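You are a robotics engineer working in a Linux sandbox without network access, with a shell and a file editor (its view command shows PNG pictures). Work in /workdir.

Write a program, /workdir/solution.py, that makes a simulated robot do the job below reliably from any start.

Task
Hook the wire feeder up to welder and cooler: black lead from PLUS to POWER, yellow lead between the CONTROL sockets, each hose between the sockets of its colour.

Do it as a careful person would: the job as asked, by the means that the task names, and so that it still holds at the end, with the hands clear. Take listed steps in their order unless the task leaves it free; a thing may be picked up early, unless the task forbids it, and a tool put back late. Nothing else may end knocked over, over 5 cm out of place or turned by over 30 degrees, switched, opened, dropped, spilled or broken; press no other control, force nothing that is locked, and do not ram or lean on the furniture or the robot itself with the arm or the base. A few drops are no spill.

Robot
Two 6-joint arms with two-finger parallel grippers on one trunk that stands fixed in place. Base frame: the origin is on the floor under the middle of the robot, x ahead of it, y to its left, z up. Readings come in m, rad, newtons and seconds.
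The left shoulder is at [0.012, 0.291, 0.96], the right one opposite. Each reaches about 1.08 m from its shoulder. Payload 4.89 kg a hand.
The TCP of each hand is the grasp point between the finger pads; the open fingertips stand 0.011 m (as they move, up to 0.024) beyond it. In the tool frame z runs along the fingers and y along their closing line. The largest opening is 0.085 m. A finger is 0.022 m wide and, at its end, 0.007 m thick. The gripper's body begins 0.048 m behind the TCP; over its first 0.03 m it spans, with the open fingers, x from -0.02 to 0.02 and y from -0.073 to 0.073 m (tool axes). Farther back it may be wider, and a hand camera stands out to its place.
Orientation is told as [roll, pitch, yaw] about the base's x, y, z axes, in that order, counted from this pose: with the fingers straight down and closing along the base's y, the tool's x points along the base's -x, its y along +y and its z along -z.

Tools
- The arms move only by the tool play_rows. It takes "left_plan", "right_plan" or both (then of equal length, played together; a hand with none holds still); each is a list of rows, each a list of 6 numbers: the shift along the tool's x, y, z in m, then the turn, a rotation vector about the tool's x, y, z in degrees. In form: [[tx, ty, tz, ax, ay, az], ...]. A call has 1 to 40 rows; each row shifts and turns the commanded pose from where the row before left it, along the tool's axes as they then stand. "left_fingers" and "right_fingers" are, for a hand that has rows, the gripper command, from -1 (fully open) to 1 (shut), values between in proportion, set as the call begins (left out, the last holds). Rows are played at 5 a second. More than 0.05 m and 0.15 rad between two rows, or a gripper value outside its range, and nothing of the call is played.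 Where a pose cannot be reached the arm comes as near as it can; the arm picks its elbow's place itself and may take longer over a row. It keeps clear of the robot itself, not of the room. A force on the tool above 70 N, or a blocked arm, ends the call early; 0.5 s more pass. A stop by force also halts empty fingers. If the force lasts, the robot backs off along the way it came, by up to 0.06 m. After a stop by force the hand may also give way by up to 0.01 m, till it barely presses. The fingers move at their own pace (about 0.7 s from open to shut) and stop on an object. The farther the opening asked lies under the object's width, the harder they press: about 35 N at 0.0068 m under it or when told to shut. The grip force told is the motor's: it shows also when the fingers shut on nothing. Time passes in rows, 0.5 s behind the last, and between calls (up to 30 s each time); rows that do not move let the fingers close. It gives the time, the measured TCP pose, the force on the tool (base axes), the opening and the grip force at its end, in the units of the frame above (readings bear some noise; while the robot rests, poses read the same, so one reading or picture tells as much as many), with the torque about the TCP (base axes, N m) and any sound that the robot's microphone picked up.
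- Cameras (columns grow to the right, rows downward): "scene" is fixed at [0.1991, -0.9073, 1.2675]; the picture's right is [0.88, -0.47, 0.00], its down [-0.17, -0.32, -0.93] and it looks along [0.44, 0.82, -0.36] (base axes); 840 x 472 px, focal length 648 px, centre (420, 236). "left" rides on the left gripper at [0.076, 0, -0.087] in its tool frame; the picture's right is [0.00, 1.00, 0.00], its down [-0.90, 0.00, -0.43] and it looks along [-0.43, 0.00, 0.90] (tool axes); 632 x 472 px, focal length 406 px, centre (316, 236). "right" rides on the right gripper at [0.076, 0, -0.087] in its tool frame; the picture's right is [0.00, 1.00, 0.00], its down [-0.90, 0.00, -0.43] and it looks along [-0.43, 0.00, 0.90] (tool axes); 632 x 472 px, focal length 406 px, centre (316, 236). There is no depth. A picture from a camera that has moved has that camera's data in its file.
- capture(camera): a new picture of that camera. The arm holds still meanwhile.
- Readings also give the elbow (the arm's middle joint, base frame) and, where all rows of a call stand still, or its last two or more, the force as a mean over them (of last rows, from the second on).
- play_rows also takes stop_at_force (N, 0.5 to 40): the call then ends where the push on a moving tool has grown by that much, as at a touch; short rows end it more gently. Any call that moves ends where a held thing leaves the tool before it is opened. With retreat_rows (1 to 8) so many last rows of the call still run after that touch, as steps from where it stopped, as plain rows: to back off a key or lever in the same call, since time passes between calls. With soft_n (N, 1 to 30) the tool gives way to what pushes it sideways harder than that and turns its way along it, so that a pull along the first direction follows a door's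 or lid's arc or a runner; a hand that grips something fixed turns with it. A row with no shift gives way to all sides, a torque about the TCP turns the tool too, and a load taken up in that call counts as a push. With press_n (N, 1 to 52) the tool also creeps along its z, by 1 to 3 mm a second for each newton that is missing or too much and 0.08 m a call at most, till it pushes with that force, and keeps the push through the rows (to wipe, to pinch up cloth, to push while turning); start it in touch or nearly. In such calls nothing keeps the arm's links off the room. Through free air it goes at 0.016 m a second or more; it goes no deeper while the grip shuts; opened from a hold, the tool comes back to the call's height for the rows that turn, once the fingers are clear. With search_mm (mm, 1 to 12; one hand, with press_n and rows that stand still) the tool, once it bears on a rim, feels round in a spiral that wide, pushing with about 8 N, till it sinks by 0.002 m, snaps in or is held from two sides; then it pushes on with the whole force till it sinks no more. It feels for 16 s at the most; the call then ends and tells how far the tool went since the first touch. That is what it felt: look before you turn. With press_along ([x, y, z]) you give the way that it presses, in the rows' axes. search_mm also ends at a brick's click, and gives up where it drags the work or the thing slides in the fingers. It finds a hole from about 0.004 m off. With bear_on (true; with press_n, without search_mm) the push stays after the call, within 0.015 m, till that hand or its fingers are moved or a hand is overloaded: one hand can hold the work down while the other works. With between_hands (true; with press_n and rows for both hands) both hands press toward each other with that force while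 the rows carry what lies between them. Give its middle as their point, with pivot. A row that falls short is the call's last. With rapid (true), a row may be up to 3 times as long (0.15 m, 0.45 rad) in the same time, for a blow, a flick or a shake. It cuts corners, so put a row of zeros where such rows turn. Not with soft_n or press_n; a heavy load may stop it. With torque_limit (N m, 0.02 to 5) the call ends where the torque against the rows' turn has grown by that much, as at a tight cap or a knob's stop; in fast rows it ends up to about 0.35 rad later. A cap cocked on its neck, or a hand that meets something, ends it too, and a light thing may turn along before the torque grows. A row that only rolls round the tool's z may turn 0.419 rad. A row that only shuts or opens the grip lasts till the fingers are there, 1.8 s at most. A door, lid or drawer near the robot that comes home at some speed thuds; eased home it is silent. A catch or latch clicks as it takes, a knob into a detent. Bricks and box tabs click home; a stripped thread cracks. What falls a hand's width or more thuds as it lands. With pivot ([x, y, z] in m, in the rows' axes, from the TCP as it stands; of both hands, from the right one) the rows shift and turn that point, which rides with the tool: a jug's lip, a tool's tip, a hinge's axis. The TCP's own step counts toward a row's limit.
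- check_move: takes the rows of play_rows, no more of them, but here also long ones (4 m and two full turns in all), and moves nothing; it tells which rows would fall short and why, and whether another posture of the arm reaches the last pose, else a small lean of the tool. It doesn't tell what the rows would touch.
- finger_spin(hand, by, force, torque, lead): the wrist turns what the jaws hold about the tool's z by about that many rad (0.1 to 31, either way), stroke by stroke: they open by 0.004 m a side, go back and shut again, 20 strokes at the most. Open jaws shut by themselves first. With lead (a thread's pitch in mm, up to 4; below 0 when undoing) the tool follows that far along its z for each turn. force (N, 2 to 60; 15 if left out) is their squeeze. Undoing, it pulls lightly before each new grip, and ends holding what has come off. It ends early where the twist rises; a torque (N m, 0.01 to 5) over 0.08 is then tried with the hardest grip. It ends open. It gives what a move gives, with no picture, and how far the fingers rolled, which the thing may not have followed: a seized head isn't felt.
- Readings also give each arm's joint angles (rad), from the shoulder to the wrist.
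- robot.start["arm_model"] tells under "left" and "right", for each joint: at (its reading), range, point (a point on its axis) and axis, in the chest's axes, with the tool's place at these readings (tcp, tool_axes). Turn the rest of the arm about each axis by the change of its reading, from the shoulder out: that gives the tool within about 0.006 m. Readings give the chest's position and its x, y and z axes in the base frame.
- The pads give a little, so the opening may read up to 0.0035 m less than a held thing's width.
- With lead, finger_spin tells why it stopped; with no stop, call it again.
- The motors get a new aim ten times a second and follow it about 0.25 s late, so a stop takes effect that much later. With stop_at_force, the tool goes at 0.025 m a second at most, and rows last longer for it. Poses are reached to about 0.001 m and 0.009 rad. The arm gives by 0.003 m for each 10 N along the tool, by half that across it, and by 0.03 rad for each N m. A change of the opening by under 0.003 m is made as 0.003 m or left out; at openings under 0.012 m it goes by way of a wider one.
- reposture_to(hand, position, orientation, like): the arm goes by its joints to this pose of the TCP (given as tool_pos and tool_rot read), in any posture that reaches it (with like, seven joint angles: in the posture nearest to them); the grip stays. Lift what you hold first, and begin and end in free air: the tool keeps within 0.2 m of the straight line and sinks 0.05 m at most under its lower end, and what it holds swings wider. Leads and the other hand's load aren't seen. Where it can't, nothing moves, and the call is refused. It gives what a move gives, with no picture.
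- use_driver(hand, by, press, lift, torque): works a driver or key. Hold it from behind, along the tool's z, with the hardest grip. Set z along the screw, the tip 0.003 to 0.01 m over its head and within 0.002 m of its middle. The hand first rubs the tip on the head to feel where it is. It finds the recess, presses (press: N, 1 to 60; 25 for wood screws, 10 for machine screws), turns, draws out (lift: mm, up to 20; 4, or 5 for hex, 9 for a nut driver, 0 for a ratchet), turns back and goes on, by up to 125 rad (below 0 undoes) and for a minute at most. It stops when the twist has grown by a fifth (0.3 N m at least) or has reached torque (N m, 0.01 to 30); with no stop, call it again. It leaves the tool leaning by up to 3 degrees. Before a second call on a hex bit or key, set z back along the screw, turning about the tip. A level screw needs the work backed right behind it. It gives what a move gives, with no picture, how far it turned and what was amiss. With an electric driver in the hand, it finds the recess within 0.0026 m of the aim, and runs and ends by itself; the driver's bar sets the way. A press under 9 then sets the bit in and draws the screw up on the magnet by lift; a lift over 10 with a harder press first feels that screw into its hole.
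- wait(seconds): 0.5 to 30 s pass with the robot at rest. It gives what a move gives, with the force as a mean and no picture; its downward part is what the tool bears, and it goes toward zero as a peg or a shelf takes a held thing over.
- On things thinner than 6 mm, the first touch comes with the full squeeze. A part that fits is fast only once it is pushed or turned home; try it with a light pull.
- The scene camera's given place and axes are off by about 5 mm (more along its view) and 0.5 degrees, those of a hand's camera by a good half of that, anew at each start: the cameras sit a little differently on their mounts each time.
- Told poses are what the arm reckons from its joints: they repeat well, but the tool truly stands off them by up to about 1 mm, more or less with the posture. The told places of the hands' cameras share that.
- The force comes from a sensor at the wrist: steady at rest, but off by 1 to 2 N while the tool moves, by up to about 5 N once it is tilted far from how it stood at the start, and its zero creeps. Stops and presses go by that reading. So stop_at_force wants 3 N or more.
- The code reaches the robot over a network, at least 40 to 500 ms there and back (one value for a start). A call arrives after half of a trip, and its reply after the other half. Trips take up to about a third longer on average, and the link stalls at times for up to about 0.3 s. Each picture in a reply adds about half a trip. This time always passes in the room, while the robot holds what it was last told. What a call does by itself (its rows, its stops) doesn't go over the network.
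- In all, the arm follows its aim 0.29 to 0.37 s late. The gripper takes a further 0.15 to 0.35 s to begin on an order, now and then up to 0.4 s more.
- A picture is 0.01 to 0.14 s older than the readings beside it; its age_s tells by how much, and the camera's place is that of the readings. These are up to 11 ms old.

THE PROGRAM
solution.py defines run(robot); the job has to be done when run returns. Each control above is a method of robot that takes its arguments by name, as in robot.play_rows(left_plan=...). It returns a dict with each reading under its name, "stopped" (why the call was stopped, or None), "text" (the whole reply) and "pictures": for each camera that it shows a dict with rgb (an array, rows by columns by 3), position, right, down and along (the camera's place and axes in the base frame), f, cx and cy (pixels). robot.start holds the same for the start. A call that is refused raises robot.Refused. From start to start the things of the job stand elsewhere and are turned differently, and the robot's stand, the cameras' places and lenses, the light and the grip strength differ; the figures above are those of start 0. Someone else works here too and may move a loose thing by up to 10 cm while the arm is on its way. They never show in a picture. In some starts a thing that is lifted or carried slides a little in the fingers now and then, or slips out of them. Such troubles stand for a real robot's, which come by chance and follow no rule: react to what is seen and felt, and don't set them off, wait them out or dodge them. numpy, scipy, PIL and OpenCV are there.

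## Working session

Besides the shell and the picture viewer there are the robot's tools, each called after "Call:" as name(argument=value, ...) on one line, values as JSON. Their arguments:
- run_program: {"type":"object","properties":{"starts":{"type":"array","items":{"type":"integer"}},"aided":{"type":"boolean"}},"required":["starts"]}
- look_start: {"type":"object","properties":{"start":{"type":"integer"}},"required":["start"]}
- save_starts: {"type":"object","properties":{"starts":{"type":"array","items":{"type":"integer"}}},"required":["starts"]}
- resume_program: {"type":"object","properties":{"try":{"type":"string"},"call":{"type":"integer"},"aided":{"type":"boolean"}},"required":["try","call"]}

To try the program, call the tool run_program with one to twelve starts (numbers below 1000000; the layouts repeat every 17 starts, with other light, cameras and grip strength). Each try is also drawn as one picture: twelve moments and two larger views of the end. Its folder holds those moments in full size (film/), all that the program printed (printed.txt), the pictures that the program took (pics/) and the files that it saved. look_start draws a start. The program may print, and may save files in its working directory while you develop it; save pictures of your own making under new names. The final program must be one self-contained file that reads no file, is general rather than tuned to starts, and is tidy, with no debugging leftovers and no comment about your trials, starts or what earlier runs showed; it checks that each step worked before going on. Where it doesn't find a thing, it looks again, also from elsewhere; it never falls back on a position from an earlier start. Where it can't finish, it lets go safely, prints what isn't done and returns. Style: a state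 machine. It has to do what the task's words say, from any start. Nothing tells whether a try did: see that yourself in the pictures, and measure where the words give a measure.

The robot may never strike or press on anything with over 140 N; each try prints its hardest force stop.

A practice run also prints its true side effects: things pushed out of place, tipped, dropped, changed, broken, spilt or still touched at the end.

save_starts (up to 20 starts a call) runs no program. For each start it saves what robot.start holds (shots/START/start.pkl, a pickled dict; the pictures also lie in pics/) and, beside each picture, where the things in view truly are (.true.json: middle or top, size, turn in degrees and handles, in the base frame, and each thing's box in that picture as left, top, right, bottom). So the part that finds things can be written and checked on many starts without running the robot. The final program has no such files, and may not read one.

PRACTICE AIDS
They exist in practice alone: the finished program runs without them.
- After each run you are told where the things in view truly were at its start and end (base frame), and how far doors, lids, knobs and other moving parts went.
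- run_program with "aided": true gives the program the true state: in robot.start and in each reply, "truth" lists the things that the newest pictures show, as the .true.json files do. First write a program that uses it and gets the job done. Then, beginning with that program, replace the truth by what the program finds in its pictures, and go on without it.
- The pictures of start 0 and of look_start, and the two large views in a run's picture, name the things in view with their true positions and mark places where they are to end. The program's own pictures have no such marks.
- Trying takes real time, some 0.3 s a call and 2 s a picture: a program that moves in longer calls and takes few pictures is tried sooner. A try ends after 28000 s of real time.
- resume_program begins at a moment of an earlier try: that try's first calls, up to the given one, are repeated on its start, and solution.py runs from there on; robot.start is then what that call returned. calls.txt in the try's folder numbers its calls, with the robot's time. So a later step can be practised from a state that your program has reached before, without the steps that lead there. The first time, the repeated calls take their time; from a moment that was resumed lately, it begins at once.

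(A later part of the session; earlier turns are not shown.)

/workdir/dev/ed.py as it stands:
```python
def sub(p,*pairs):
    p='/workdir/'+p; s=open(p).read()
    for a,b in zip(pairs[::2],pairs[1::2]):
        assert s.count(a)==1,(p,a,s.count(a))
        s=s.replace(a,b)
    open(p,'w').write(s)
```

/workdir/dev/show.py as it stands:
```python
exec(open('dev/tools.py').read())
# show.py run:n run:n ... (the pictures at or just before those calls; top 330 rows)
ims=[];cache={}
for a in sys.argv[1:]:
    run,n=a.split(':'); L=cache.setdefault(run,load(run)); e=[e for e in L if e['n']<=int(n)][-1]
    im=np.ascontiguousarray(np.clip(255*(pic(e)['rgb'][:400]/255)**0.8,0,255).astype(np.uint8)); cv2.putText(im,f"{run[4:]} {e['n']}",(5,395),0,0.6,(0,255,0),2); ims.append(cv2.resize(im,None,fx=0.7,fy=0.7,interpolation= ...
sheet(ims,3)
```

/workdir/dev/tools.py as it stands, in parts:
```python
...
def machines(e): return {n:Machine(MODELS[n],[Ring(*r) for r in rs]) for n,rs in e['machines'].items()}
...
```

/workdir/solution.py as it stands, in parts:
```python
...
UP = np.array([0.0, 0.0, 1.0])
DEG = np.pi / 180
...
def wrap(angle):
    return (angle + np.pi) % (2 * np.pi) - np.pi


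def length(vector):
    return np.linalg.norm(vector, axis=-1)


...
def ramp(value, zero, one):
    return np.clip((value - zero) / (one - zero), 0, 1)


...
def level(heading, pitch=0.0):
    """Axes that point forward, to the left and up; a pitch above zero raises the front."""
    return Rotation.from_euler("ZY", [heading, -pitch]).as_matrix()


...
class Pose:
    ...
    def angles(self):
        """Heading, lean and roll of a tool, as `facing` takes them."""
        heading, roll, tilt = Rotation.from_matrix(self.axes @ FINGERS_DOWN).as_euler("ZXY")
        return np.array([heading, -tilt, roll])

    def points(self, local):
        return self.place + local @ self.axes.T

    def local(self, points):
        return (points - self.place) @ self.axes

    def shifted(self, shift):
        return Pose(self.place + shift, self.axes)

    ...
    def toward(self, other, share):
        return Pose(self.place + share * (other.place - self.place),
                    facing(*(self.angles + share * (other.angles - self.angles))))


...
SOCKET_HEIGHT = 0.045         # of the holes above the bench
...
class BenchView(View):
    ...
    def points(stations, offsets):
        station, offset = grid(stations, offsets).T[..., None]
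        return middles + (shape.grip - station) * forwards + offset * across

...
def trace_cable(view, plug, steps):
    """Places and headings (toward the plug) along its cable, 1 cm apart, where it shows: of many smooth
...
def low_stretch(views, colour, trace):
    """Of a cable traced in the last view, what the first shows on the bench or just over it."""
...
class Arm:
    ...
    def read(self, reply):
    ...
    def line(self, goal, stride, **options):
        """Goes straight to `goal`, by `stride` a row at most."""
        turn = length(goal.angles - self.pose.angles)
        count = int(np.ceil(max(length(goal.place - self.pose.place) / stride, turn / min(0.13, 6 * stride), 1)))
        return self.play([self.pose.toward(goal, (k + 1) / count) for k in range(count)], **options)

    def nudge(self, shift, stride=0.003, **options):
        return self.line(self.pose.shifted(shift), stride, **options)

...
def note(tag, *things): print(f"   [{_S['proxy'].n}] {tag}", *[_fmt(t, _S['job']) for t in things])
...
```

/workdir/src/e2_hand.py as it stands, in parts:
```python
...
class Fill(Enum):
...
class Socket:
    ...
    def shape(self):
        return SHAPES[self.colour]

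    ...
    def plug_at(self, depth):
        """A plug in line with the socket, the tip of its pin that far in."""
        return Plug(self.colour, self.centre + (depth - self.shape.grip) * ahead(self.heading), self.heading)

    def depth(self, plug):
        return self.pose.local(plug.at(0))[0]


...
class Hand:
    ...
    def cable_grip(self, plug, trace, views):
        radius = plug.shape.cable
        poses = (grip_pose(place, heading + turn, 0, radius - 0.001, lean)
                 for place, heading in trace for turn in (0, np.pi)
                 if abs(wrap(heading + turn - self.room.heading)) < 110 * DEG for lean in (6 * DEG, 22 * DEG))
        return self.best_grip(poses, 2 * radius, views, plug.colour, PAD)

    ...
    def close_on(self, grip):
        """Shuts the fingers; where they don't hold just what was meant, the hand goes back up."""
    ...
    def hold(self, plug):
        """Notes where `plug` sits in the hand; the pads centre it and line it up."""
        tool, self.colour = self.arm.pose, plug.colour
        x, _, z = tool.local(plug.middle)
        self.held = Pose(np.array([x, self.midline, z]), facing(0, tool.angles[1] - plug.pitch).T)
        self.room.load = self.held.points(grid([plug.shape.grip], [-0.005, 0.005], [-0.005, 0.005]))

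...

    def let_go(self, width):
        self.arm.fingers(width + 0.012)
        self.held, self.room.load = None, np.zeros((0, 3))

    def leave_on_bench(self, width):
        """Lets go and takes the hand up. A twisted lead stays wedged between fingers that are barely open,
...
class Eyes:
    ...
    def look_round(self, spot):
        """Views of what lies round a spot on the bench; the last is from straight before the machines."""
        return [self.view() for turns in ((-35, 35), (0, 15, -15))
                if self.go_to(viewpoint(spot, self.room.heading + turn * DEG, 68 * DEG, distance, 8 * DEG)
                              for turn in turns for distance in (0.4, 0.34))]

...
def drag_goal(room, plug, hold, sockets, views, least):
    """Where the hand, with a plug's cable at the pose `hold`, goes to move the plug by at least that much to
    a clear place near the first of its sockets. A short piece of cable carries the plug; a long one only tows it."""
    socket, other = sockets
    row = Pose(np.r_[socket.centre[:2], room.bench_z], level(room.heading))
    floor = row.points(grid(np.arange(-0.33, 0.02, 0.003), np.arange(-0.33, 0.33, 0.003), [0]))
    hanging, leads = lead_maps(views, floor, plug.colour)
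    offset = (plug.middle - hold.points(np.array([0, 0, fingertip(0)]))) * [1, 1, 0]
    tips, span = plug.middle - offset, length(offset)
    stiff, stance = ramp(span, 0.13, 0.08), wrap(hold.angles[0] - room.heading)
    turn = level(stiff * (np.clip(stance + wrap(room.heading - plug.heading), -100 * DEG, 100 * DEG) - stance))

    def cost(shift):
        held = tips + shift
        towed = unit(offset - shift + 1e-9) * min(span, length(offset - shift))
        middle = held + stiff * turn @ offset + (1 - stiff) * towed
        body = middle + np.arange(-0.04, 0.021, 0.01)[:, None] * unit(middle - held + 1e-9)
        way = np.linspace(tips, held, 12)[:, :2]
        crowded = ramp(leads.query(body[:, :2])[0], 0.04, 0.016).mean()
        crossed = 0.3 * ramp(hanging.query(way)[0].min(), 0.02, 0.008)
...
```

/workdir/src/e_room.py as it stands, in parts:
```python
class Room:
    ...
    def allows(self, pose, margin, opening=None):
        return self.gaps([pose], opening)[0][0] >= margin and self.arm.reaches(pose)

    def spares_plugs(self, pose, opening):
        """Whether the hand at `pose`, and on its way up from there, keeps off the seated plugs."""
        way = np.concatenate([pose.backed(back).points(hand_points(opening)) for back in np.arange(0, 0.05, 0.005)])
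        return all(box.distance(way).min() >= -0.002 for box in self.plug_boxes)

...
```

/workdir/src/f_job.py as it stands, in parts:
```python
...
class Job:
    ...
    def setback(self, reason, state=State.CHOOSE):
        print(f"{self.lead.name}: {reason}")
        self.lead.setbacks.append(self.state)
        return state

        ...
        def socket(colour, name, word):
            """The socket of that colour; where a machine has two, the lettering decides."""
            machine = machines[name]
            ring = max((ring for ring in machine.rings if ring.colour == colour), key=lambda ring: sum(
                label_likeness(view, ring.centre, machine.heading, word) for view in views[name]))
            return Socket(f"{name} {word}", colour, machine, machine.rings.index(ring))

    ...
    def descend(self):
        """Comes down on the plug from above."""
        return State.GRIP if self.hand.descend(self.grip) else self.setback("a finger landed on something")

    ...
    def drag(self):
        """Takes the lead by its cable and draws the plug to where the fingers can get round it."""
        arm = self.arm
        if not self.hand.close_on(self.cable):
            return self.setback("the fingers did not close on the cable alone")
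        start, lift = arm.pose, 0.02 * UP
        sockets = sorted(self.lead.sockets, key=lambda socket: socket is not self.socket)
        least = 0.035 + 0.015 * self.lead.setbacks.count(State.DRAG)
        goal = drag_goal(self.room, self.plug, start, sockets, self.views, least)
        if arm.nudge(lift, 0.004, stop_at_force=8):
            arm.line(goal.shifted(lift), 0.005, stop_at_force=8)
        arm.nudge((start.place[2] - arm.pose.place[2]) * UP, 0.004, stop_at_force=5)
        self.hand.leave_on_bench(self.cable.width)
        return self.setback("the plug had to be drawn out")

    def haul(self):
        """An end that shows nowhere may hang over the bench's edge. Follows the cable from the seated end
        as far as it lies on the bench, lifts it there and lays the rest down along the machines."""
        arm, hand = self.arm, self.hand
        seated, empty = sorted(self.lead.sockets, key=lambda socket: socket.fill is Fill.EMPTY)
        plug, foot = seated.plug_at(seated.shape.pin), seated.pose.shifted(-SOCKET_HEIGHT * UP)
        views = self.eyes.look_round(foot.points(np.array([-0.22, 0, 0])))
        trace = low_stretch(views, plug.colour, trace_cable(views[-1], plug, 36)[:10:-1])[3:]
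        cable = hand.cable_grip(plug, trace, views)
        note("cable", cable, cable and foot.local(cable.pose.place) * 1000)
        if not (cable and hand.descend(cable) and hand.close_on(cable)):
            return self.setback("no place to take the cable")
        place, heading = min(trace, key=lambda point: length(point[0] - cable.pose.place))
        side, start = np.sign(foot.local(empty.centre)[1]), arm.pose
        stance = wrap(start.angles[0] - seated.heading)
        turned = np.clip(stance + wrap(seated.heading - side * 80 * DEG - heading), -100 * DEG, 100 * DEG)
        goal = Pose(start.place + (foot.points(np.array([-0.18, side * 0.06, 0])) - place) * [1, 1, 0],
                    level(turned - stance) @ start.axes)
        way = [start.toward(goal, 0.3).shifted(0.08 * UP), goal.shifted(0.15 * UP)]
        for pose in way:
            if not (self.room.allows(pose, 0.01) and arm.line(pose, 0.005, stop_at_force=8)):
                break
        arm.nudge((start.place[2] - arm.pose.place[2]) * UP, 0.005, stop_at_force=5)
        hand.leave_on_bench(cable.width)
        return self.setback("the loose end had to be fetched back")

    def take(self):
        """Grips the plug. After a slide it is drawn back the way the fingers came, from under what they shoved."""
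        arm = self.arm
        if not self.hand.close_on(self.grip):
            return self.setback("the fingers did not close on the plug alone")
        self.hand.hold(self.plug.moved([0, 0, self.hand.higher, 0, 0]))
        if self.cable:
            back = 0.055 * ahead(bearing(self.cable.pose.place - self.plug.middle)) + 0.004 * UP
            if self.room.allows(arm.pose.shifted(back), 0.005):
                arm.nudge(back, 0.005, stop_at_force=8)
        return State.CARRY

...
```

View /workdir/runs/022_start58/film.png

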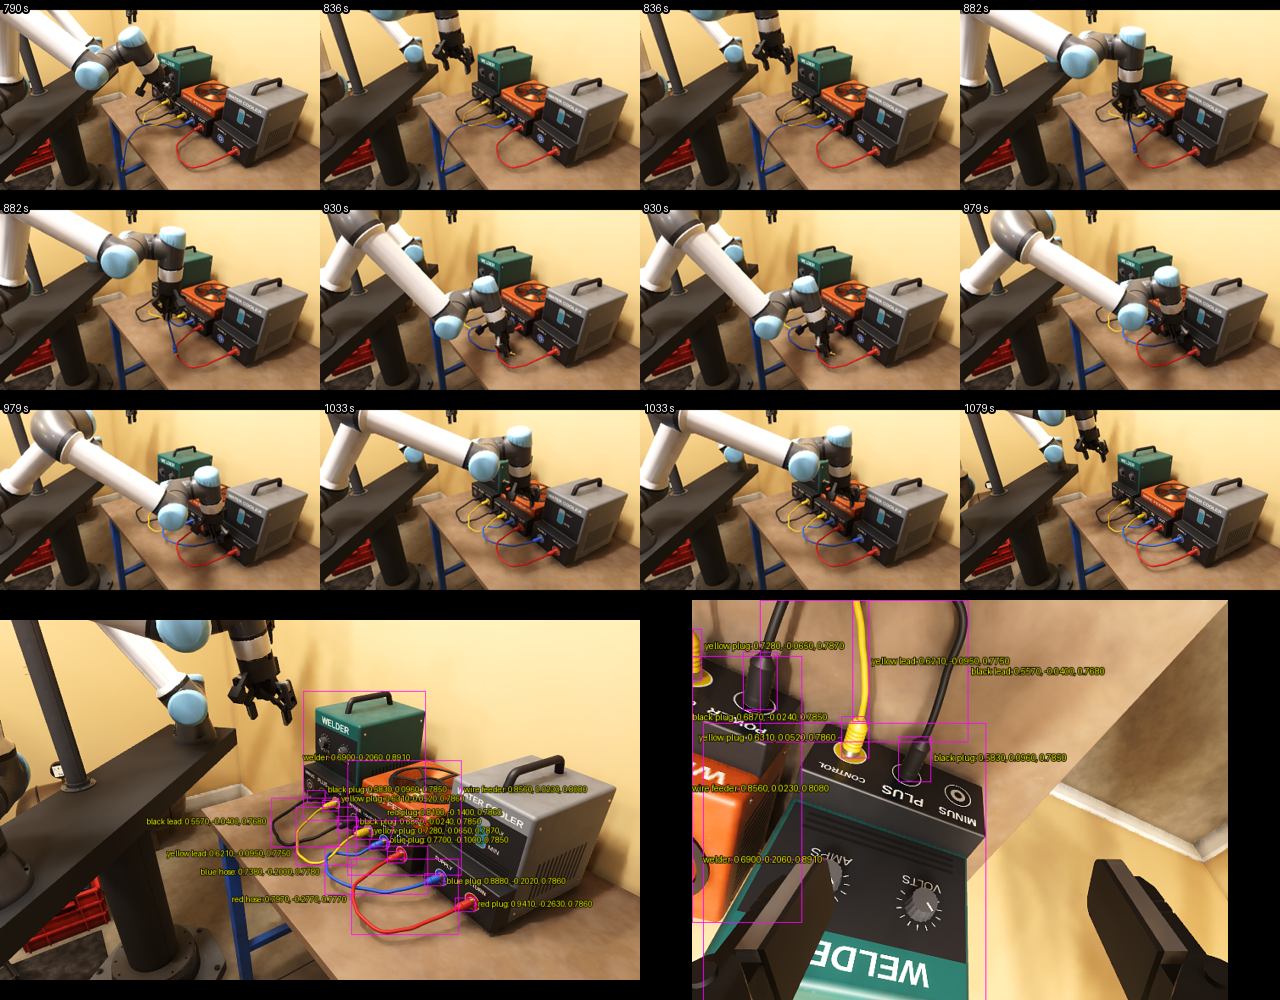

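```bash
cd /workdir && python3 - <<'E'
exec(open('dev/ed.py').read())
s=open('src/f_job.py').read()
a=s.index('    def haul(self):'); b=s.index('    def take(self):')
s=s[:a]+'''    def haul(self):
        """An end that shows nowhere may hang over the bench's edge. Follows the cable from the seated end
        as far as it is on the bench, lifts it there and lays the rest down along the machines."""
        seated, empty = sorted(self.lead.sockets, key=lambda socket: socket.fill is Fill.EMPTY)
        hand, plug = self.hand, seated.plug_at(seated.shape.pin)
        views = self.eyes.look_round(seated.on_bench(0.22, 0))
        trace = low_stretch(views, plug.colour, trace_cable(views[-1], plug, 36)[:10:-1])[3:]
        cable = hand.cable_grip(plug, trace, views)
        note("cable", cable, cable and seated.pose.local(cable.pose.place) * 1000)
        if not (cable and hand.descend(cable) and hand.close_on(cable)):
            return self.setback("no place to take the cable")
        place, heading = min(trace, key=lambda point: length(point[0] - cable.pose.place))
        side, start = np.sign(seated.pose.local(empty.centre)[1]), self.arm.pose
        turn = self.room.within_stance(start, seated.heading - side * 80 * DEG - heading)
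        goal = Pose(start.place + (seated.on_bench(0.18, side * 0.06) - place) * [1, 1, 0], level(turn) @ start.axes)
        hand.lay_down([start.toward(goal, 0.3).shifted(0.08 * UP), goal.shifted(0.15 * UP)], cable.width)
        return self.setback("the loose end had to be fetched back")

'''+s[b:]
open('src/f_job.py','w').write(s)
sub('src/f_job.py','''        arm = self.arm
        if not self.hand.close_on(self.cable):
            return self.setback("the fingers did not close on the cable alone")
        start, lift = arm.pose, 0.02 * UP
''','''        if not self.hand.close_on(self.cable):
            return self.setback("the fingers did not close on the cable alone")
        start = self.arm.pose
''','''        if arm.nudge(lift, 0.004, stop_at_force=8):
            arm.line(goal.shifted(lift), 0.005, stop_at_force=8)
        arm.nudge((start.place[2] - arm.pose.place[2]) * UP, 0.004, stop_at_force=5)
        self.hand.leave_on_bench(self.cable.width)
''','''        self.hand.lay_down([start.shifted(0.02 * UP), goal.shifted(0.02 * UP)], self.cable.width)
''')
sub('src/e2_hand.py','''    def depth(self, plug):
''','''    def on_bench(self, before, left):
        return self.pose.points(np.array([-before, left, -SOCKET_HEIGHT]))

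    def depth(self, plug):
''','''    def let_go(self, width):
''','''    def lay_down(self, way, width):
        """Takes a held cable by these poses as far as it comes freely, and leaves it on the bench there."""
        arm, height = self.arm, self.arm.pose.place[2]
        for pose in way:
            if not (self.room.allows(pose, 0.002) and arm.line(pose, 0.005, stop_at_force=8)):
                break
        arm.nudge((height - arm.pose.place[2]) * UP, 0.004, stop_at_force=5)
        self.leave_on_bench(width)

    def let_go(self, width):
''','''    stiff, stance = ramp(span, 0.13, 0.08), wrap(hold.angles[0] - room.heading)
    turn = level(stiff * (np.clip(stance + wrap(room.heading - plug.heading), -100 * DEG, 100 * DEG) - stance))
''','''    stiff = ramp(span, 0.13, 0.08)
    turn = level(stiff * room.within_stance(hold, room.heading - plug.heading))
''')
sub('src/e_room.py','''    def spares_plugs(self, pose, opening):''','''    def within_stance(self, pose, turn):
        """As much of a turn about the vertical as keeps the hand facing the machines or along them."""
        stance = wrap(pose.angles[0] - self.heading)
        return np.clip(stance + wrap(turn), -100 * DEG, 100 * DEG) - stance

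    def spares_plugs(self, pose, opening):''')
E
python3 dev/build.py final && python3 dev/lint.py solution.py && python3 dev/build.py && cp -r src dev/src_v023
```

```text
1776 lines
undefined set()
once ['__matmul__']
stored never read set()
1874 lines
```

Call:
run_program(starts=[68,69,72,74,75,76,77,78,80,81,82,83], aided=false)

```text
start 68: the program ran to its end; ended at 819 s after 427 calls; force stops 0; side effects: none; picture: runs/023_start68/film.png
truly, at the start (base frame, m): black lead middle [0.404, -0.072, 0.746]; black plug middle [0.479, 0.032, 0.75], turned -64.0 degrees; black plug middle [0.532, -0.076, 0.75], turned -64.0 degrees; yellow lead middle [0.618, -0.322, 0.744]; yellow plug middle [0.668, -0.206, 0.749], turned -51.0 degrees; yellow plug middle [0.742, -0.301, 0.749], turned -50.0 degrees; blue hose middle [0.698, -0.359, 0.747]; blue plug middle [0.712, -0.232, 0.748], turned -34.0 degrees; blue plug middle [0.811, -0.298, 0.748], turned -34.0 degrees; red hose middle [0.799, -0.444, 0.745]; red plug middle [0.87, -0.337, 0.748], turned -61.0 degrees; red plug middle [0.926, -0.443, 0.748], turned -62.0 degrees; welder middle [0.682, 0.138, 0.891], turned -45.0 degrees; wire feeder middle [0.87, -0.026, 0.808], turned -47.0 degrees
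truly, at the end (base frame, m): black lead middle [0.563, -0.1, 0.768]; black plug middle [0.574, 0.029, 0.785], turned -44.0 degrees; black plug middle [0.7, -0.071, 0.785], turned -47.0 degrees; yellow lead middle [0.63, -0.154, 0.772]; yellow plug middle [0.621, -0.015, 0.786], turned -44.0 degrees; yellow plug middle [0.741, -0.111, 0.786], turned -43.0 degrees; blue hose middle [0.754, -0.254, 0.776]; blue plug middle [0.782, -0.147, 0.786], turned -48.0 degrees; blue plug middle [0.909, -0.253, 0.785], turned -53.0 degrees; red hose middle [0.81, -0.324, 0.77]; red plug middle [0.822, -0.188, 0.786], turned -46.0 degrees; red plug middle [0.957, -0.316, 0.786], turned -54.0 degrees; welder middle [0.682, 0.138, 0.891], turned -45.0 degrees
RESULT [] red:INSERT rounds 1 clock 819

start 69: the program ran to its end; ended at 797 s after 385 calls; force stops 0; side effects: none; picture: runs/023_start69/film.png
truly, at the start (base frame, m): black lead middle [0.458, -0.143, 0.745]; black plug middle [0.484, -0.018, 0.75], turned -40.0 degrees; black plug middle [0.576, -0.095, 0.75], turned -40.0 degrees; yellow lead middle [0.64, -0.204, 0.744]; yellow plug middle [0.669, -0.081, 0.749], turned -42.0 degrees; yellow plug middle [0.759, -0.161, 0.749], turned -43.0 degrees; blue hose middle [0.691, -0.26, 0.747]; blue plug middle [0.689, -0.131, 0.748], turned -27.0 degrees; blue plug middle [0.797, -0.19, 0.748], turned -28.0 degrees; red hose middle [0.654, -0.288, 0.749]; red plug middle [0.78, -0.277, 0.75], turned -111.0 degrees; red plug middle [0.746, -0.359, 0.748], turned -97.0 degrees; welder middle [0.698, 0.226, 0.891], turned -40.0 degrees
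truly, at the end (base frame, m): black lead middle [0.563, -0.029, 0.769]; black plug middle [0.599, 0.109, 0.785], turned -40.0 degrees; black plug middle [0.687, -0.018, 0.785], turned -48.0 degrees; yellow lead middle [0.607, -0.066, 0.773]; yellow plug middle [0.649, 0.069, 0.785], turned -40.0 degrees; yellow plug middle [0.728, -0.056, 0.786], turned -47.0 degrees; blue hose middle [0.751, -0.229, 0.77]; blue plug middle [0.769, -0.095, 0.785], turned -46.0 degrees; blue plug middle [0.888, -0.209, 0.786], turned -46.0 degrees; red hose middle [0.8, -0.276, 0.774]; red plug middle [0.808, -0.136, 0.786], turned -45.0 degrees; red plug middle [0.945, -0.266, 0.786], turned -46.0 degrees; welder middle [0.698, 0.226, 0.891], turned -40.0 degrees; wire feeder middle [0.857, 0.027, 0.808], turned -47.0 degrees
RESULT []  rounds 1 clock 796

start 72: the program ran to its end; ended at 743 s after 396 calls; force stops 0; side effects: none; picture: runs/023_start72/film.png
truly, at the start (base frame, m): black lead middle [0.502, -0.189, 0.748]; black plug middle [0.474, -0.067, 0.75], turned -16.0 degrees; black plug middle [0.586, -0.093, 0.751], turned -14.0 degrees; yellow lead middle [0.523, -0.165, 0.744]; yellow plug middle [0.566, -0.046, 0.749], turned -47.0 degrees; yellow plug middle [0.647, -0.138, 0.749], turned -49.0 degrees; blue hose middle [0.636, -0.254, 0.745]; blue plug middle [0.712, -0.151, 0.748], turned -65.0 degrees; blue plug middle [0.765, -0.262, 0.748], turned -65.0 degrees; red hose middle [0.618, -0.39, 0.746]; red plug middle [0.648, -0.253, 0.749], turned -40.0 degrees; red plug middle [0.755, -0.382, 0.748], turned -57.0 degrees; welder middle [0.631, 0.172, 0.891], turned -40.0 degrees
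truly, at the end (base frame, m): black lead middle [0.52, -0.08, 0.772]; black plug middle [0.533, 0.053, 0.785], turned -39.0 degrees; black plug middle [0.652, -0.049, 0.785], turned -46.0 degrees; yellow lead middle [0.566, -0.114, 0.763]; yellow plug middle [0.583, 0.015, 0.786], turned -40.0 degrees; yellow plug middle [0.694, -0.087, 0.786], turned -45.0 degrees; blue hose middle [0.712, -0.255, 0.771]; blue plug middle [0.736, -0.124, 0.786], turned -45.0 degrees; blue plug middle [0.848, -0.235, 0.786], turned -50.0 degrees; red hose middle [0.759, -0.304, 0.773]; red plug middle [0.775, -0.165, 0.786], turned -43.0 degrees; red plug middle [0.901, -0.295, 0.786], turned -50.0 degrees; welder middle [0.631, 0.172, 0.891], turned -40.0 degrees; wire feeder middle [0.82, 0.0, 0.808], turned -45.0 degrees
RESULT []  rounds 1 clock 743

start 74: the program ran to its end; ended at 746 s after 408 calls; force stops 0; side effects: none; picture: runs/023_start74/film.png
truly, at the start (base frame, m): black lead middle [0.428, -0.076, 0.746]; black plug middle [0.491, 0.035, 0.75], turned -58.0 degrees; black plug middle [0.555, -0.066, 0.75], turned -58.0 degrees; yellow lead middle [0.6, -0.15, 0.744]; yellow plug middle [0.648, -0.033, 0.749], turned -51.0 degrees; yellow plug middle [0.724, -0.126, 0.749], turned -51.0 degrees; blue hose middle [0.696, -0.306, 0.745]; blue plug middle [0.756, -0.193, 0.748], turned -56.0 degrees; blue plug middle [0.823, -0.293, 0.748], turned -56.0 degrees; red hose middle [0.881, -0.402, 0.745]; red plug middle [0.908, -0.277, 0.748], turned -40.0 degrees; red plug middle [1.0, -0.354, 0.748], turned -40.0 degrees; welder middle [0.707, 0.191, 0.891], turned -30.0 degrees; wire feeder middle [0.891, 0.0, 0.808], turned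 -45.0 degrees
truly, at the end (base frame, m): black lead middle [0.604, -0.079, 0.772]; black plug middle [0.631, 0.058, 0.785], turned -31.0 degrees; black plug middle [0.723, -0.049, 0.785], turned -45.0 degrees; yellow lead middle [0.652, -0.108, 0.763]; yellow plug middle [0.687, 0.028, 0.785], turned -30.0 degrees; yellow plug middle [0.764, -0.087, 0.786], turned -45.0 degrees; blue hose middle [0.806, -0.258, 0.771]; blue plug middle [0.807, -0.124, 0.786], turned -44.0 degrees; blue plug middle [0.946, -0.228, 0.786], turned -41.0 degrees; red hose middle [0.857, -0.303, 0.774]; red plug middle [0.847, -0.164, 0.786], turned -43.0 degrees; red plug middle [1.006, -0.281, 0.786], turned -42.0 degrees; welder middle [0.707, 0.191, 0.891], turned -30.0 degrees; wire feeder middle [0.891, 0.0, 0.808], turned -45.0 degrees
RESULT []  rounds 1 clock 746

start 75: the program ran to its end; ended at 1044 s after 507 calls; force stops 0; side effects: none; picture: runs/023_start75/film.png
truly, at the start (base frame, m): black lead middle [0.488, -0.034, 0.746]; black plug middle [0.467, 0.092, 0.75], turned -19.0 degrees; black plug middle [0.581, 0.053, 0.75], turned -19.0 degrees; yellow lead middle [0.616, -0.258, 0.744]; yellow plug middle [0.648, -0.136, 0.749], turned -43.0 degrees; yellow plug middle [0.735, -0.219, 0.749], turned -43.0 degrees; blue hose middle [0.666, -0.255, 0.747]; blue plug middle [0.708, -0.134, 0.748], turned -46.0 degrees; blue plug middle [0.789, -0.222, 0.748], turned -47.0 degrees; red hose middle [0.66, -0.379, 0.75]; red plug middle [0.677, -0.254, 0.75], turned -39.0 degrees; red plug middle [0.778, -0.326, 0.748], turned -37.0 degrees; welder middle [0.69, 0.206, 0.891], turned -45.0 degrees
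truly, at the end (base frame, m): black lead middle [0.556, -0.039, 0.769]; black plug middle [0.583, 0.096, 0.785], turned -44.0 degrees; black plug middle [0.687, -0.024, 0.785], turned -47.0 degrees; yellow lead middle [0.602, -0.08, 0.77]; yellow plug middle [0.63, 0.052, 0.785], turned -44.0 degrees; yellow plug middle [0.729, -0.064, 0.786], turned -43.0 degrees; blue hose middle [0.752, -0.228, 0.77]; blue plug middle [0.77, -0.1, 0.786], turned -46.0 degrees; blue plug middle [0.889, -0.202, 0.786], turned -50.0 degrees; red hose middle [0.796, -0.276, 0.772]; red plug middle [0.81, -0.14, 0.786], turned -44.0 degrees; red plug middle [0.94, -0.263, 0.785], turned -51.0 degrees; welder middle [0.69, 0.206, 0.891], turned -45.0 degrees; wire feeder middle [0.856, 0.023, 0.808], turned -46.0 degrees
RESULT [] blu:DRAG blu:GRIP blu:DRAG rounds 1 clock 1044

start 76: the program ran to its end; ended at 1147 s after 582 calls; force stops 0; side effects: none; picture: runs/023_start76/film.png
truly, at the start (base frame, m): black lead middle [0.354, -0.119, 0.745]; black plug middle [0.399, 0.0, 0.75], turned -49.0 degrees; black plug middle [0.478, -0.09, 0.75], turned -49.0 degrees; yellow lead middle [0.573, -0.205, 0.744]; yellow plug middle [0.562, -0.08, 0.749], turned -23.0 degrees; yellow plug middle [0.672, -0.127, 0.749], turned -23.0 degrees; blue hose middle [0.756, -0.344, 0.747]; blue plug middle [0.763, -0.209, 0.748], turned -32.0 degrees; blue plug middle [0.889, -0.306, 0.748], turned -47.0 degrees; red hose middle [0.747, -0.348, 0.747]; red plug middle [0.867, -0.287, 0.748], turned -89.0 degrees; red plug middle [0.851, -0.417, 0.748], turned -92.0 degrees; welder middle [0.655, 0.186, 0.891], turned -43.0 degrees; wire feeder middle [0.819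, -0.004, 0.808], turned -45.0 degrees
truly, at the end (base frame, m): black lead middle [0.521, -0.064, 0.773]; black plug middle [0.551, 0.073, 0.786], turned -42.0 degrees; black plug middle [0.65, -0.051, 0.786], turned -47.0 degrees; yellow lead middle [0.566, -0.101, 0.766]; yellow plug middle [0.599, 0.032, 0.786], turned -43.0 degrees; yellow plug middle [0.691, -0.09, 0.786], turned -46.0 degrees; blue hose middle [0.719, -0.265, 0.774]; blue plug middle [0.734, -0.127, 0.786], turned -45.0 degrees; blue plug middle [0.857, -0.251, 0.786], turned -46.0 degrees; red hose middle [0.767, -0.311, 0.77]; red plug middle [0.773, -0.167, 0.786], turned -43.0 degrees; red plug middle [0.913, -0.308, 0.786], turned -47.0 degrees; welder middle [0.655, 0.186, 0.891], turned -43.0 degrees; wire feeder middle [0.819, -0.004, 0.808], turned -45.0 degrees
RESULT [] red:DRAG blu:DRAG blu:DRAG blu:CARRY blu:DRAG blu:INSERT rounds 1 clock 1147

start 77: the program ran to its end; ended at 999 s after 458 calls; force stops 0; side effects: none; picture: runs/023_start77/film.png
truly, at the start (base frame, m): black lead middle [0.536, -0.044, 0.747]; black plug middle [0.59, 0.071, 0.75], turned -53.0 degrees; black plug middle [0.663, -0.024, 0.75], turned -53.0 degrees; yellow lead middle [0.597, -0.114, 0.745]; yellow plug middle [0.606, 0.011, 0.749], turned -33.0 degrees; yellow plug middle [0.707, -0.053, 0.75], turned -32.0 degrees; blue hose middle [0.697, -0.168, 0.747]; blue plug middle [0.778, -0.072, 0.748], turned -69.0 degrees; blue plug middle [0.826, -0.186, 0.748], turned -71.0 degrees; red hose middle [0.796, -0.304, 0.745]; red plug middle [0.897, -0.226, 0.748], turned -80.0 degrees; red plug middle [0.917, -0.344, 0.748], turned -80.0 degrees; welder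 middle [0.736, 0.262, 0.891], turned -42.0 degrees; wire feeder middle [0.891, 0.071, 0.808], turned -45.0 degrees
truly, at the end (base frame, m): black lead middle [0.598, 0.01, 0.771]; black plug middle [0.633, 0.148, 0.785], turned -42.0 degrees; black plug middle [0.723, 0.022, 0.785], turned -46.0 degrees; yellow lead middle [0.643, -0.027, 0.762]; yellow plug middle [0.681, 0.106, 0.784], turned -43.0 degrees; yellow plug middle [0.764, -0.016, 0.785], turned -46.0 degrees; blue hose middle [0.788, -0.195, 0.771]; blue plug middle [0.807, -0.053, 0.786], turned -45.0 degrees; blue plug middle [0.921, -0.185, 0.786], turned -42.0 degrees; red hose middle [0.838, -0.24, 0.775]; red plug middle [0.847, -0.093, 0.786], turned -44.0 degrees; red plug middle [0.98, -0.238, 0.786], turned -43.0 degrees; welder middle [0.736, 0.262, 0.891], turned -42.0 degrees; wire feeder middle [0.891, 0.071, 0.808], turned -45.0 degrees
RESULT [] red:INSERT blu:DRAG rounds 1 clock 999

start 78: the program ran to its end; ended at 1042 s after 561 calls; force stops 0; side effects: none; picture: runs/023_start78/film.png
truly, at the start (base frame, m): black lead middle [0.326, -0.005, 0.746]; black plug middle [0.417, 0.084, 0.75], turned -74.0 degrees; black plug middle [0.451, -0.032, 0.75], turned -74.0 degrees; yellow lead middle [0.535, -0.198, 0.746]; yellow plug middle [0.64, -0.119, 0.749], turned -79.0 degrees; yellow plug middle [0.65, -0.251, 0.75], turned -86.0 degrees; blue hose middle [0.641, -0.282, 0.745]; blue plug middle [0.698, -0.166, 0.748], turned -54.0 degrees; blue plug middle [0.765, -0.266, 0.748], turned -53.0 degrees; red hose middle [0.804, -0.42, 0.745]; red plug middle [0.882, -0.319, 0.748], turned -66.0 degrees; red plug middle [0.931, -0.428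, 0.748], turned -66.0 degrees; welder middle [0.648, 0.185, 0.891], turned -40.0 degrees
truly, at the end (base frame, m): black lead middle [0.519, -0.071, 0.772]; black plug middle [0.55, 0.067, 0.785], turned -40.0 degrees; black plug middle [0.65, -0.064, 0.786], turned -49.0 degrees; yellow lead middle [0.592, -0.128, 0.772]; yellow plug middle [0.6, 0.027, 0.785], turned -37.0 degrees; yellow plug middle [0.691, -0.104, 0.785], turned -45.0 degrees; blue hose middle [0.713, -0.239, 0.771]; blue plug middle [0.732, -0.141, 0.786], turned -48.0 degrees; blue plug middle [0.871, -0.232, 0.785], turned -49.0 degrees; red hose middle [0.776, -0.314, 0.763]; red plug middle [0.77, -0.183, 0.786], turned -46.0 degrees; red plug middle [0.924, -0.291, 0.786], turned -49.0 degrees; welder middle [0.648, 0.185, 0.891], turned -40.0 degrees; wire feeder middle [0.821, -0.021, 0.808], turned -47.0 degrees
RESULT [] yel:DRAG yel:DESCEND yel:DRAG red:INSERT red:CARRY blu:INSERT rounds 1 clock 1042

start 80: the program ran to its end; ended at 923 s after 501 calls; force stops 0; side effects: none; picture: runs/023_start80/film.png
truly, at the start (base frame, m): black lead middle [0.477, -0.119, 0.746]; black plug middle [0.543, -0.009, 0.75], turned -59.0 degrees; black plug middle [0.605, -0.112, 0.75], turned -59.0 degrees; yellow lead middle [0.68, -0.239, 0.744]; yellow plug middle [0.736, -0.125, 0.749], turned -55.0 degrees; yellow plug middle [0.805, -0.224, 0.749], turned -55.0 degrees; blue hose middle [0.727, -0.29, 0.747]; blue plug middle [0.777, -0.173, 0.748], turned -51.0 degrees; blue plug middle [0.852, -0.266, 0.748], turned -51.0 degrees; red hose middle [0.862, -0.419, 0.745]; red plug middle [0.938, -0.316, 0.748], turned -65.0 degrees; red plug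 middle [0.989, -0.425, 0.748], turned -65.0 degrees; welder middle [0.721, 0.173, 0.891], turned -41.0 degrees
truly, at the end (base frame, m): black lead middle [0.597, -0.073, 0.769]; black plug middle [0.62, 0.057, 0.785], turned -41.0 degrees; black plug middle [0.728, -0.046, 0.785], turned -49.0 degrees; yellow lead middle [0.64, -0.112, 0.772]; yellow plug middle [0.67, 0.017, 0.785], turned -41.0 degrees; yellow plug middle [0.767, -0.087, 0.785], turned -49.0 degrees; blue hose middle [0.787, -0.26, 0.773]; blue plug middle [0.808, -0.126, 0.786], turned -48.0 degrees; blue plug middle [0.927, -0.248, 0.785], turned -48.0 degrees; red hose middle [0.835, -0.309, 0.769]; red plug middle [0.845, -0.168, 0.786], turned -48.0 degrees; red plug middle [0.981, -0.307, 0.786], turned -49.0 degrees; welder middle [0.721, 0.173, 0.891], turned -41.0 degrees; wire feeder middle [0.9, -0.008, 0.808], turned -49.0 degrees
RESULT [] red:INSERT blu:DRAG blu:INSERT rounds 1 clock 923

start 81: the program ran to its end; ended at 804 s after 408 calls; force stops 0; side effects: none; picture: runs/023_start81/film.png
truly, at the start (base frame, m): black lead middle [0.456, -0.057, 0.746]; black plug middle [0.466, 0.07, 0.75], turned -33.0 degrees; black plug middle [0.567, 0.005, 0.75], turned -33.0 degrees; yellow lead middle [0.56, -0.16, 0.744]; yellow plug middle [0.621, -0.05, 0.749], turned -57.0 degrees; yellow plug middle [0.686, -0.151, 0.749], turned -57.0 degrees; blue hose middle [0.705, -0.316, 0.745]; blue plug middle [0.735, -0.191, 0.748], turned -41.0 degrees; blue plug middle [0.824, -0.272, 0.748], turned -41.0 degrees; red hose middle [0.743, -0.353, 0.747]; red plug middle [0.794, -0.234, 0.748], turned -50.0 degrees; red plug middle [0.863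, -0.325, 0.748], turned -47.0 degrees; welder middle [0.704, 0.197, 0.891], turned -30.0 degrees
truly, at the end (base frame, m): black lead middle [0.599, -0.078, 0.772]; black plug middle [0.626, 0.065, 0.785], turned -31.0 degrees; black plug middle [0.718, -0.056, 0.786], turned -43.0 degrees; yellow lead middle [0.648, -0.107, 0.763]; yellow plug middle [0.682, 0.033, 0.785], turned -31.0 degrees; yellow plug middle [0.76, -0.093, 0.786], turned -43.0 degrees; blue hose middle [0.779, -0.265, 0.77]; blue plug middle [0.804, -0.128, 0.785], turned -42.0 degrees; blue plug middle [0.91, -0.249, 0.786], turned -44.0 degrees; red hose middle [0.83, -0.311, 0.774]; red plug middle [0.846, -0.167, 0.786], turned -41.0 degrees; red plug middle [0.967, -0.305, 0.786], turned -45.0 degrees; welder middle [0.704, 0.197, 0.891], turned -30.0 degrees; wire feeder middle [0.884, 0.0, 0.808], turned -43.0 degrees
RESULT []  rounds 1 clock 804

start 82: the program ran to its end; ended at 932 s after 459 calls; force stops 0; side effects: none; picture: runs/023_start82/film.png
truly, at the start (base frame, m): black lead middle [0.437, -0.048, 0.746]; black plug middle [0.474, 0.074, 0.75], turned -45.0 degrees; black plug middle [0.559, -0.01, 0.75], turned -45.0 degrees; yellow lead middle [0.594, -0.134, 0.744]; yellow plug middle [0.629, -0.013, 0.749], turned -44.0 degrees; yellow plug middle [0.715, -0.097, 0.749], turned -44.0 degrees; blue hose middle [0.705, -0.278, 0.745]; blue plug middle [0.759, -0.163, 0.748], turned -53.0 degrees; blue plug middle [0.831, -0.259, 0.748], turned -53.0 degrees; red hose middle [0.928, -0.483, 0.745]; red plug middle [0.881, -0.365, 0.748], turned -7.0 degrees; red plug middle [1.001, -0.378, 0.748], turned -6.0 degrees; welder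 middle [0.711, 0.17, 0.891], turned -43.0 degrees
truly, at the end (base frame, m): black lead middle [0.585, -0.078, 0.771]; black plug middle [0.606, 0.057, 0.785], turned -42.0 degrees; black plug middle [0.719, -0.058, 0.785], turned -47.0 degrees; yellow lead middle [0.631, -0.113, 0.762]; yellow plug middle [0.654, 0.016, 0.786], turned -43.0 degrees; yellow plug middle [0.76, -0.097, 0.785], turned -47.0 degrees; blue hose middle [0.791, -0.264, 0.771]; blue plug middle [0.802, -0.134, 0.786], turned -46.0 degrees; blue plug middle [0.932, -0.239, 0.786], turned -49.0 degrees; red hose middle [0.838, -0.313, 0.773]; red plug middle [0.841, -0.175, 0.786], turned -45.0 degrees; red plug middle [0.986, -0.298, 0.786], turned -49.0 degrees; welder middle [0.711, 0.17, 0.891], turned -43.0 degrees; wire feeder middle [0.889, -0.012, 0.808], turned -46.0 degrees
RESULT [] yel:DRAG blu:INSERT rounds 1 clock 932

start 83: the program ran to its end; ended at 935 s after 431 calls; force stops 0; side effects: none; picture: runs/023_start83/film.png
truly, at the start (base frame, m): black lead middle [0.447, 0.076, 0.746]; black plug middle [0.533, 0.17, 0.75], turned -71.0 degrees; black plug middle [0.573, 0.056, 0.75], turned -71.0 degrees; yellow lead middle [0.613, -0.072, 0.744]; yellow plug middle [0.674, 0.038, 0.749], turned -57.0 degrees; yellow plug middle [0.739, -0.063, 0.749], turned -57.0 degrees; blue hose middle [0.715, -0.214, 0.745]; blue plug middle [0.806, -0.124, 0.748], turned -73.0 degrees; blue plug middle [0.84, -0.239, 0.748], turned -73.0 degrees; red hose middle [0.852, -0.358, 0.745]; red plug middle [0.932, -0.259, 0.748], turned -67.0 degrees; red plug middle [0.979, -0.369, 0.748], turned -67.0 degrees; welder middle [0.774, 0.224,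 0.891], turned -45.0 degrees; wire feeder middle [0.91, 0.026, 0.808], turned -47.0 degrees
truly, at the end (base frame, m): black lead middle [0.618, -0.02, 0.773]; black plug middle [0.665, 0.116, 0.786], turned -45.0 degrees; black plug middle [0.74, -0.018, 0.785], turned -48.0 degrees; yellow lead middle [0.661, -0.056, 0.763]; yellow plug middle [0.711, 0.071, 0.785], turned -45.0 degrees; yellow plug middle [0.781, -0.057, 0.786], turned -47.0 degrees; blue hose middle [0.826, -0.215, 0.771]; blue plug middle [0.823, -0.095, 0.786], turned -46.0 degrees; blue plug middle [0.973, -0.174, 0.786], turned -50.0 degrees; red hose middle [0.871, -0.265, 0.772]; red plug middle [0.861, -0.136, 0.786], turned -45.0 degrees; red plug middle [1.024, -0.235, 0.786], turned -50.0 degrees; welder middle [0.774, 0.224, 0.891], turned -45.0 degrees; wire feeder middle [0.91, 0.026, 0.808], turned -47.0 degrees
RESULT [] yel:DRAG rounds 1 clock 935
```

```bash
cd /workdir; cat > dev/summ.sh <<'E'
#!/bin/bash
# summ.sh run : setbacks and odd events of each start
for d in runs/$1_start*; do echo "-- ${d##*start}: $(grep -E '^(black|yellow|red|blue) (lead|hose):' $d/log.txt | sed -E 's/ (lead|hose):/:/; s/the plug had to be drawn out/drag/; s/not yet latched at/unlatched/' | tr '\n' ';')"; grep -hE "hooked|LEANT|left the tool|thud|Trace" $d/log.txt | cut -c1-140
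tac $d/log.txt | grep "\] socket" | head -8 | awk '$5<-1.6 || $5>1.5 {print "   end:",$3,$4,$5,$7,$8}'; grep -h "\] locate" $d/log.txt | awk '$4>1.4 || $4=="None"'; done
E
chmod +x dev/summ.sh; dev/summ.sh 023; grep -h shed runs/023_start*/log.txt | awk '{print $3}' | sort | uniq -c
```

```text
-- 68: red: unlatched feeder OUT;
-- 69: 
-- 72: 
   end: cooler SUPPLY -1.7 sc 1.00
-- 74: 
-- 75: blue: drag;blue: the fingers did not close on the plug alone;blue: drag;
-- 76: red: drag;blue: drag;blue: drag;blue: the lead caught on something;blue: drag;blue: unlatched cooler SUPPLY;
   [417] hooked [2.3, 1.6, -0.8] 101.5
-- 77: red: unlatched feeder OUT;blue: drag;
-- 78: yellow: drag;yellow: a finger landed on something;yellow: drag;red: the pin did not go in;red: the plug slipped from the fingers;blue: unlatched feeder IN;
   [310] stop: stopped in row 6 (right hand): the held thing left the tool; the comma heard: None 
-- 80: red: unlatched feeder OUT;blue: drag;blue: unlatched feeder IN;
-- 81: 
-- 82: yellow: drag;blue: unlatched feeder IN;
-- 83: yellow: drag;
      1 69.6
      1 69.7
      4 69.9
      3 70.0
      2 70.3
      2 70.4
      2 70.8
```

```bash
cd /workdir && sed -n '/^\[32[0-9]\]/,$p' runs/023_start76/log.txt | grep -v "locate\|push\|touch\|opening\|pair_up\|socket\|likeness" | cut -c1-150 | head -64; echo; grep -B22 -A4 "left the tool" runs/023_start78/log.txt | cut -c1-150
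```

```text
[324] t=614 follow -> DRAG
   [325] drag 0.0 [-52.8, -79.4] [0.0, -120.0, 0.0] 510.4
   [331] shed 70.8
blue hose: the plug had to be drawn out
[332] t=637 drag -> CHOOSE
   [339] search blue sc 1.00 at [-47, -184, 8] c.SUPPLY h -0 p -0 ; blue sc 1.00 at [-40, -58, 8] c.SUPPLY h 1 p -0 
   [343] plug_grip grip open 28 lean 17 clutter 1.00
[343] t=656 find -> FOLLOW
   [347] cable grip open 16 lean 22 clutter 0.02 125.2
[352] t=674 follow -> DRAG
   [353] drag 293.8 [-43.6, -233.6] [-40.0, 100.0, 0.0] 515.1
   [359] shed 69.6
blue hose: the plug had to be drawn out
[360] t=697 drag -> CHOOSE
   [367] search blue sc 1.00 at [-90, -6, 8] c.SUPPLY h -22 p -0 ; blue sc 1.00 at [-129, -131, 8] c.SUPPLY h -26 p -0 
   [371] plug_grip grip open 28 lean 18 clutter 0.00
[371] t=715 find -> DESCEND
[379] t=728 descend -> GRIP
[380] t=730 take -> CARRY
   [380] away 0.0 157.4
   [382] stop: stopped in row 7 (right hand): the force on the tool changed by as muc heard: None 
blue hose: the lead caught on something
[382] t=741 carry -> PUT_BACK
   [387] shed 70.8
[388] t=762 put_back -> CHOOSE
   [395] search blue sc 1.00 at [-149, -93, 8] c.SUPPLY h -21 p -0 ; blue sc 1.00 at [-95, -6, 8] c.SUPPLY h -28 p -0 
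   [399] plug_grip grip open 28 lean 18 clutter 1.00
[399] t=780 find -> FOLLOW
   [403] cable grip open 19 lean 6 clutter 0.00 43.9
[409] t=798 follow -> DRAG
   [410] drag 1000.0 [-97.2, -180.9] [0.0, 50.0, 0.0] 387.5
   [416] shed 70.4
   [417] hooked [2.3, 1.6, -0.8] 101.5
blue hose: the plug had to be drawn out
[419] t=823 drag -> CHOOSE
   [426] search blue sc 1.00 at [-149, -93, 8] c.SUPPLY h -22 p -0 ; blue sc 1.00 at [-95, 53, 8] c.SUPPLY h -9 p -0 
   [430] plug_grip grip open 28 lean 18 clutter 0.00
[430] t=840 find -> DESCEND
[438] t=854 descend -> GRIP
[439] t=857 take -> CARRY
   [439] away 5.7 -97.8
[441] t=865 carry -> AIM
   [442] hold sc 0.88 d [-0.3, -0.6, -0.6] dp -0.1  sc 0.88 d [0.2, -0.6, -1.0] dp 0.6 
   [442] roll [44.7, 18.1, -0.0] -1.8 [55.4, 32.4, 10.6]
[447] t=875 aim -> INSERT
blue hose: not yet latched at cooler SUPPLY
[465] t=911 insert -> CHOOSE
[474] t=927 check -> PRESS
   [482] neck 5.6
   [492] stop: None heard: snap 
[494] t=968 press -> CHOOSE
   [501] search blue sc 1.00 at [-61, -37, 8] f.IN h 15 p -0 
   [505] plug_grip grip open 22 lean 28 clutter 0.34
[505] t=986 find -> FOLLOW
   [509] cable grip open 13 lean 6 clutter 0.02 43.7
[514] t=1004 follow -> SLIDE
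[516] t=1010 slide -> GRIP
[518] t=1015 take -> CARRY
   [518] away 10.4 100.1
[521] t=1022 carry -> AIM
   [522] hold sc 0.91 d [0.3, 0.5, -0.3] dp -1.2  sc 0.92 d [4.0, 0.5, -2.1] dp 1.0 
   [522] roll [44.6, 28.2, 0.0] -1.3 [54.2, 31.2, 9.4]
[527] t=1032 aim -> INSERT
   [537] stop: None heard: snap 

   [278] locate 2 0.2
[278] t=508 locate -> FIND
   [280] search red sc 1.00 at [-67, 9, 8] c.RETURN h -17 p 0 ; red sc 1.00 at [-103, -105, 8] c.RETURN h -17 p -0 
   [280] pair_up feeder OUT; red sc 1.00 at [-67, 9, 8] c.RETURN h -17 p 0 
   [284] likeness 1.0 red sc 1.00 at [-67, 9, 8] c.RETURN h -17 p 0 
   [284] plug_grip grip open 28 lean 18 clutter 0.00
[284] t=517 find -> DESCEND
   [291] touch True -0.7
[292] t=531 descend -> GRIP
   [293] opening 16.0
[293] t=533 take -> CARRY
   [293] away 3.9 -178.7
[295] t=545 carry -> AIM
   [296] hold sc 0.91 d [-0.9, 0.1, -1.1] dp 1.1  sc 0.99 d [1.3, 0.1, -3.0] dp 6.6 
   [296] roll [43.0, 18.1, 0.0] 0.7 [55.5, 32.5, 10.7]
[301] t=554 aim -> INSERT
   [304] push 2.0 [0.3, 0.6, 0.8] [0.2, -0.1]
   [305] push 4.7 [5.1, 0.8, 0.5] [0.3, 0.0]
   [306] push 5.1 [8.3, -0.5, -0.3] [0.1, 0.0]
   [307] push 6.2 [10.4, 0.6, -0.3] [0.3, 0.5]
   [308] push 6.5 [16.7, -0.4, -1.1] [0.2, 0.6]
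   [309] push 6.6 [21.7, -1.4, -1.5] [0.2, 0.7]
   [310] stop: stopped in row 6 (right hand): the held thing left the tool; the comma heard: None 
red hose: the pin did not go in
[310] t=568 insert -> CARRY
   [310] away 0.0 137.3
red hose: the plug slipped from the fingers
```

```bash
cd /workdir && grep -A26 "the plug slipped" runs/023_start78/log.txt | grep -v "locate\|touch\|opening" | cut -c1-170; python3 dev/show.py 023_start78:296 023_start78:322 023_start78:326 023_start76:367 023_start76:395 023_start76:426
```

```text
red hose: the plug slipped from the fingers
[312] t=574 carry -> PUT_BACK
   [315] shed 69.9
[316] t=586 put_back -> CHOOSE
   [323] search red sc 1.00 at [-166, 6, 8] c.RETURN h -40 p -0 ; red sc 0.76 at [-8, 7, 8] f.OUT h -1 p 0 
   [323] pair_up feeder OUT; red sc 0.76 at [-8, 7, 8] f.OUT h -1 p 0 
   [327] likeness 0.79111105 red sc 1.00 at [-27, 2, 38] f.OUT h -4 p 15 
   [327] plug_grip grip open 28 lean 33 clutter 0.11
[327] t=604 find -> DESCEND
[333] t=615 descend -> GRIP
[334] t=616 take -> CARRY
   [334] away 0.0 140.5
[336] t=623 carry -> AIM
   [337] hold sc 0.91 d [0.2, -0.3, -0.5] dp -0.8  sc 0.99 d [3.9, -0.2, -3.1] dp 3.0 
   [337] roll [43.0, 17.6, 0.0] 0.4 [58.4, 35.4, 13.6]
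[342] t=632 aim -> INSERT
   [345] push 2.0 [5.3, 0.2, -1.4] [0.2, 0.9]
   [346] push 2.9 [8.7, 1.0, -3.1] [0.0, 1.4]
   [347] push 4.6 [5.9, 2.0, -1.7] [-0.0, 1.4]
   [348] push 6.6 [4.8, 1.1, -1.8] [0.0, 1.3]
   [349] push 8.0 [7.9, 0.8, -2.0] [-0.1, 1.4]
   [350] push 8.3 [9.0, 0.9, -0.2] [-0.0, 1.5]
```

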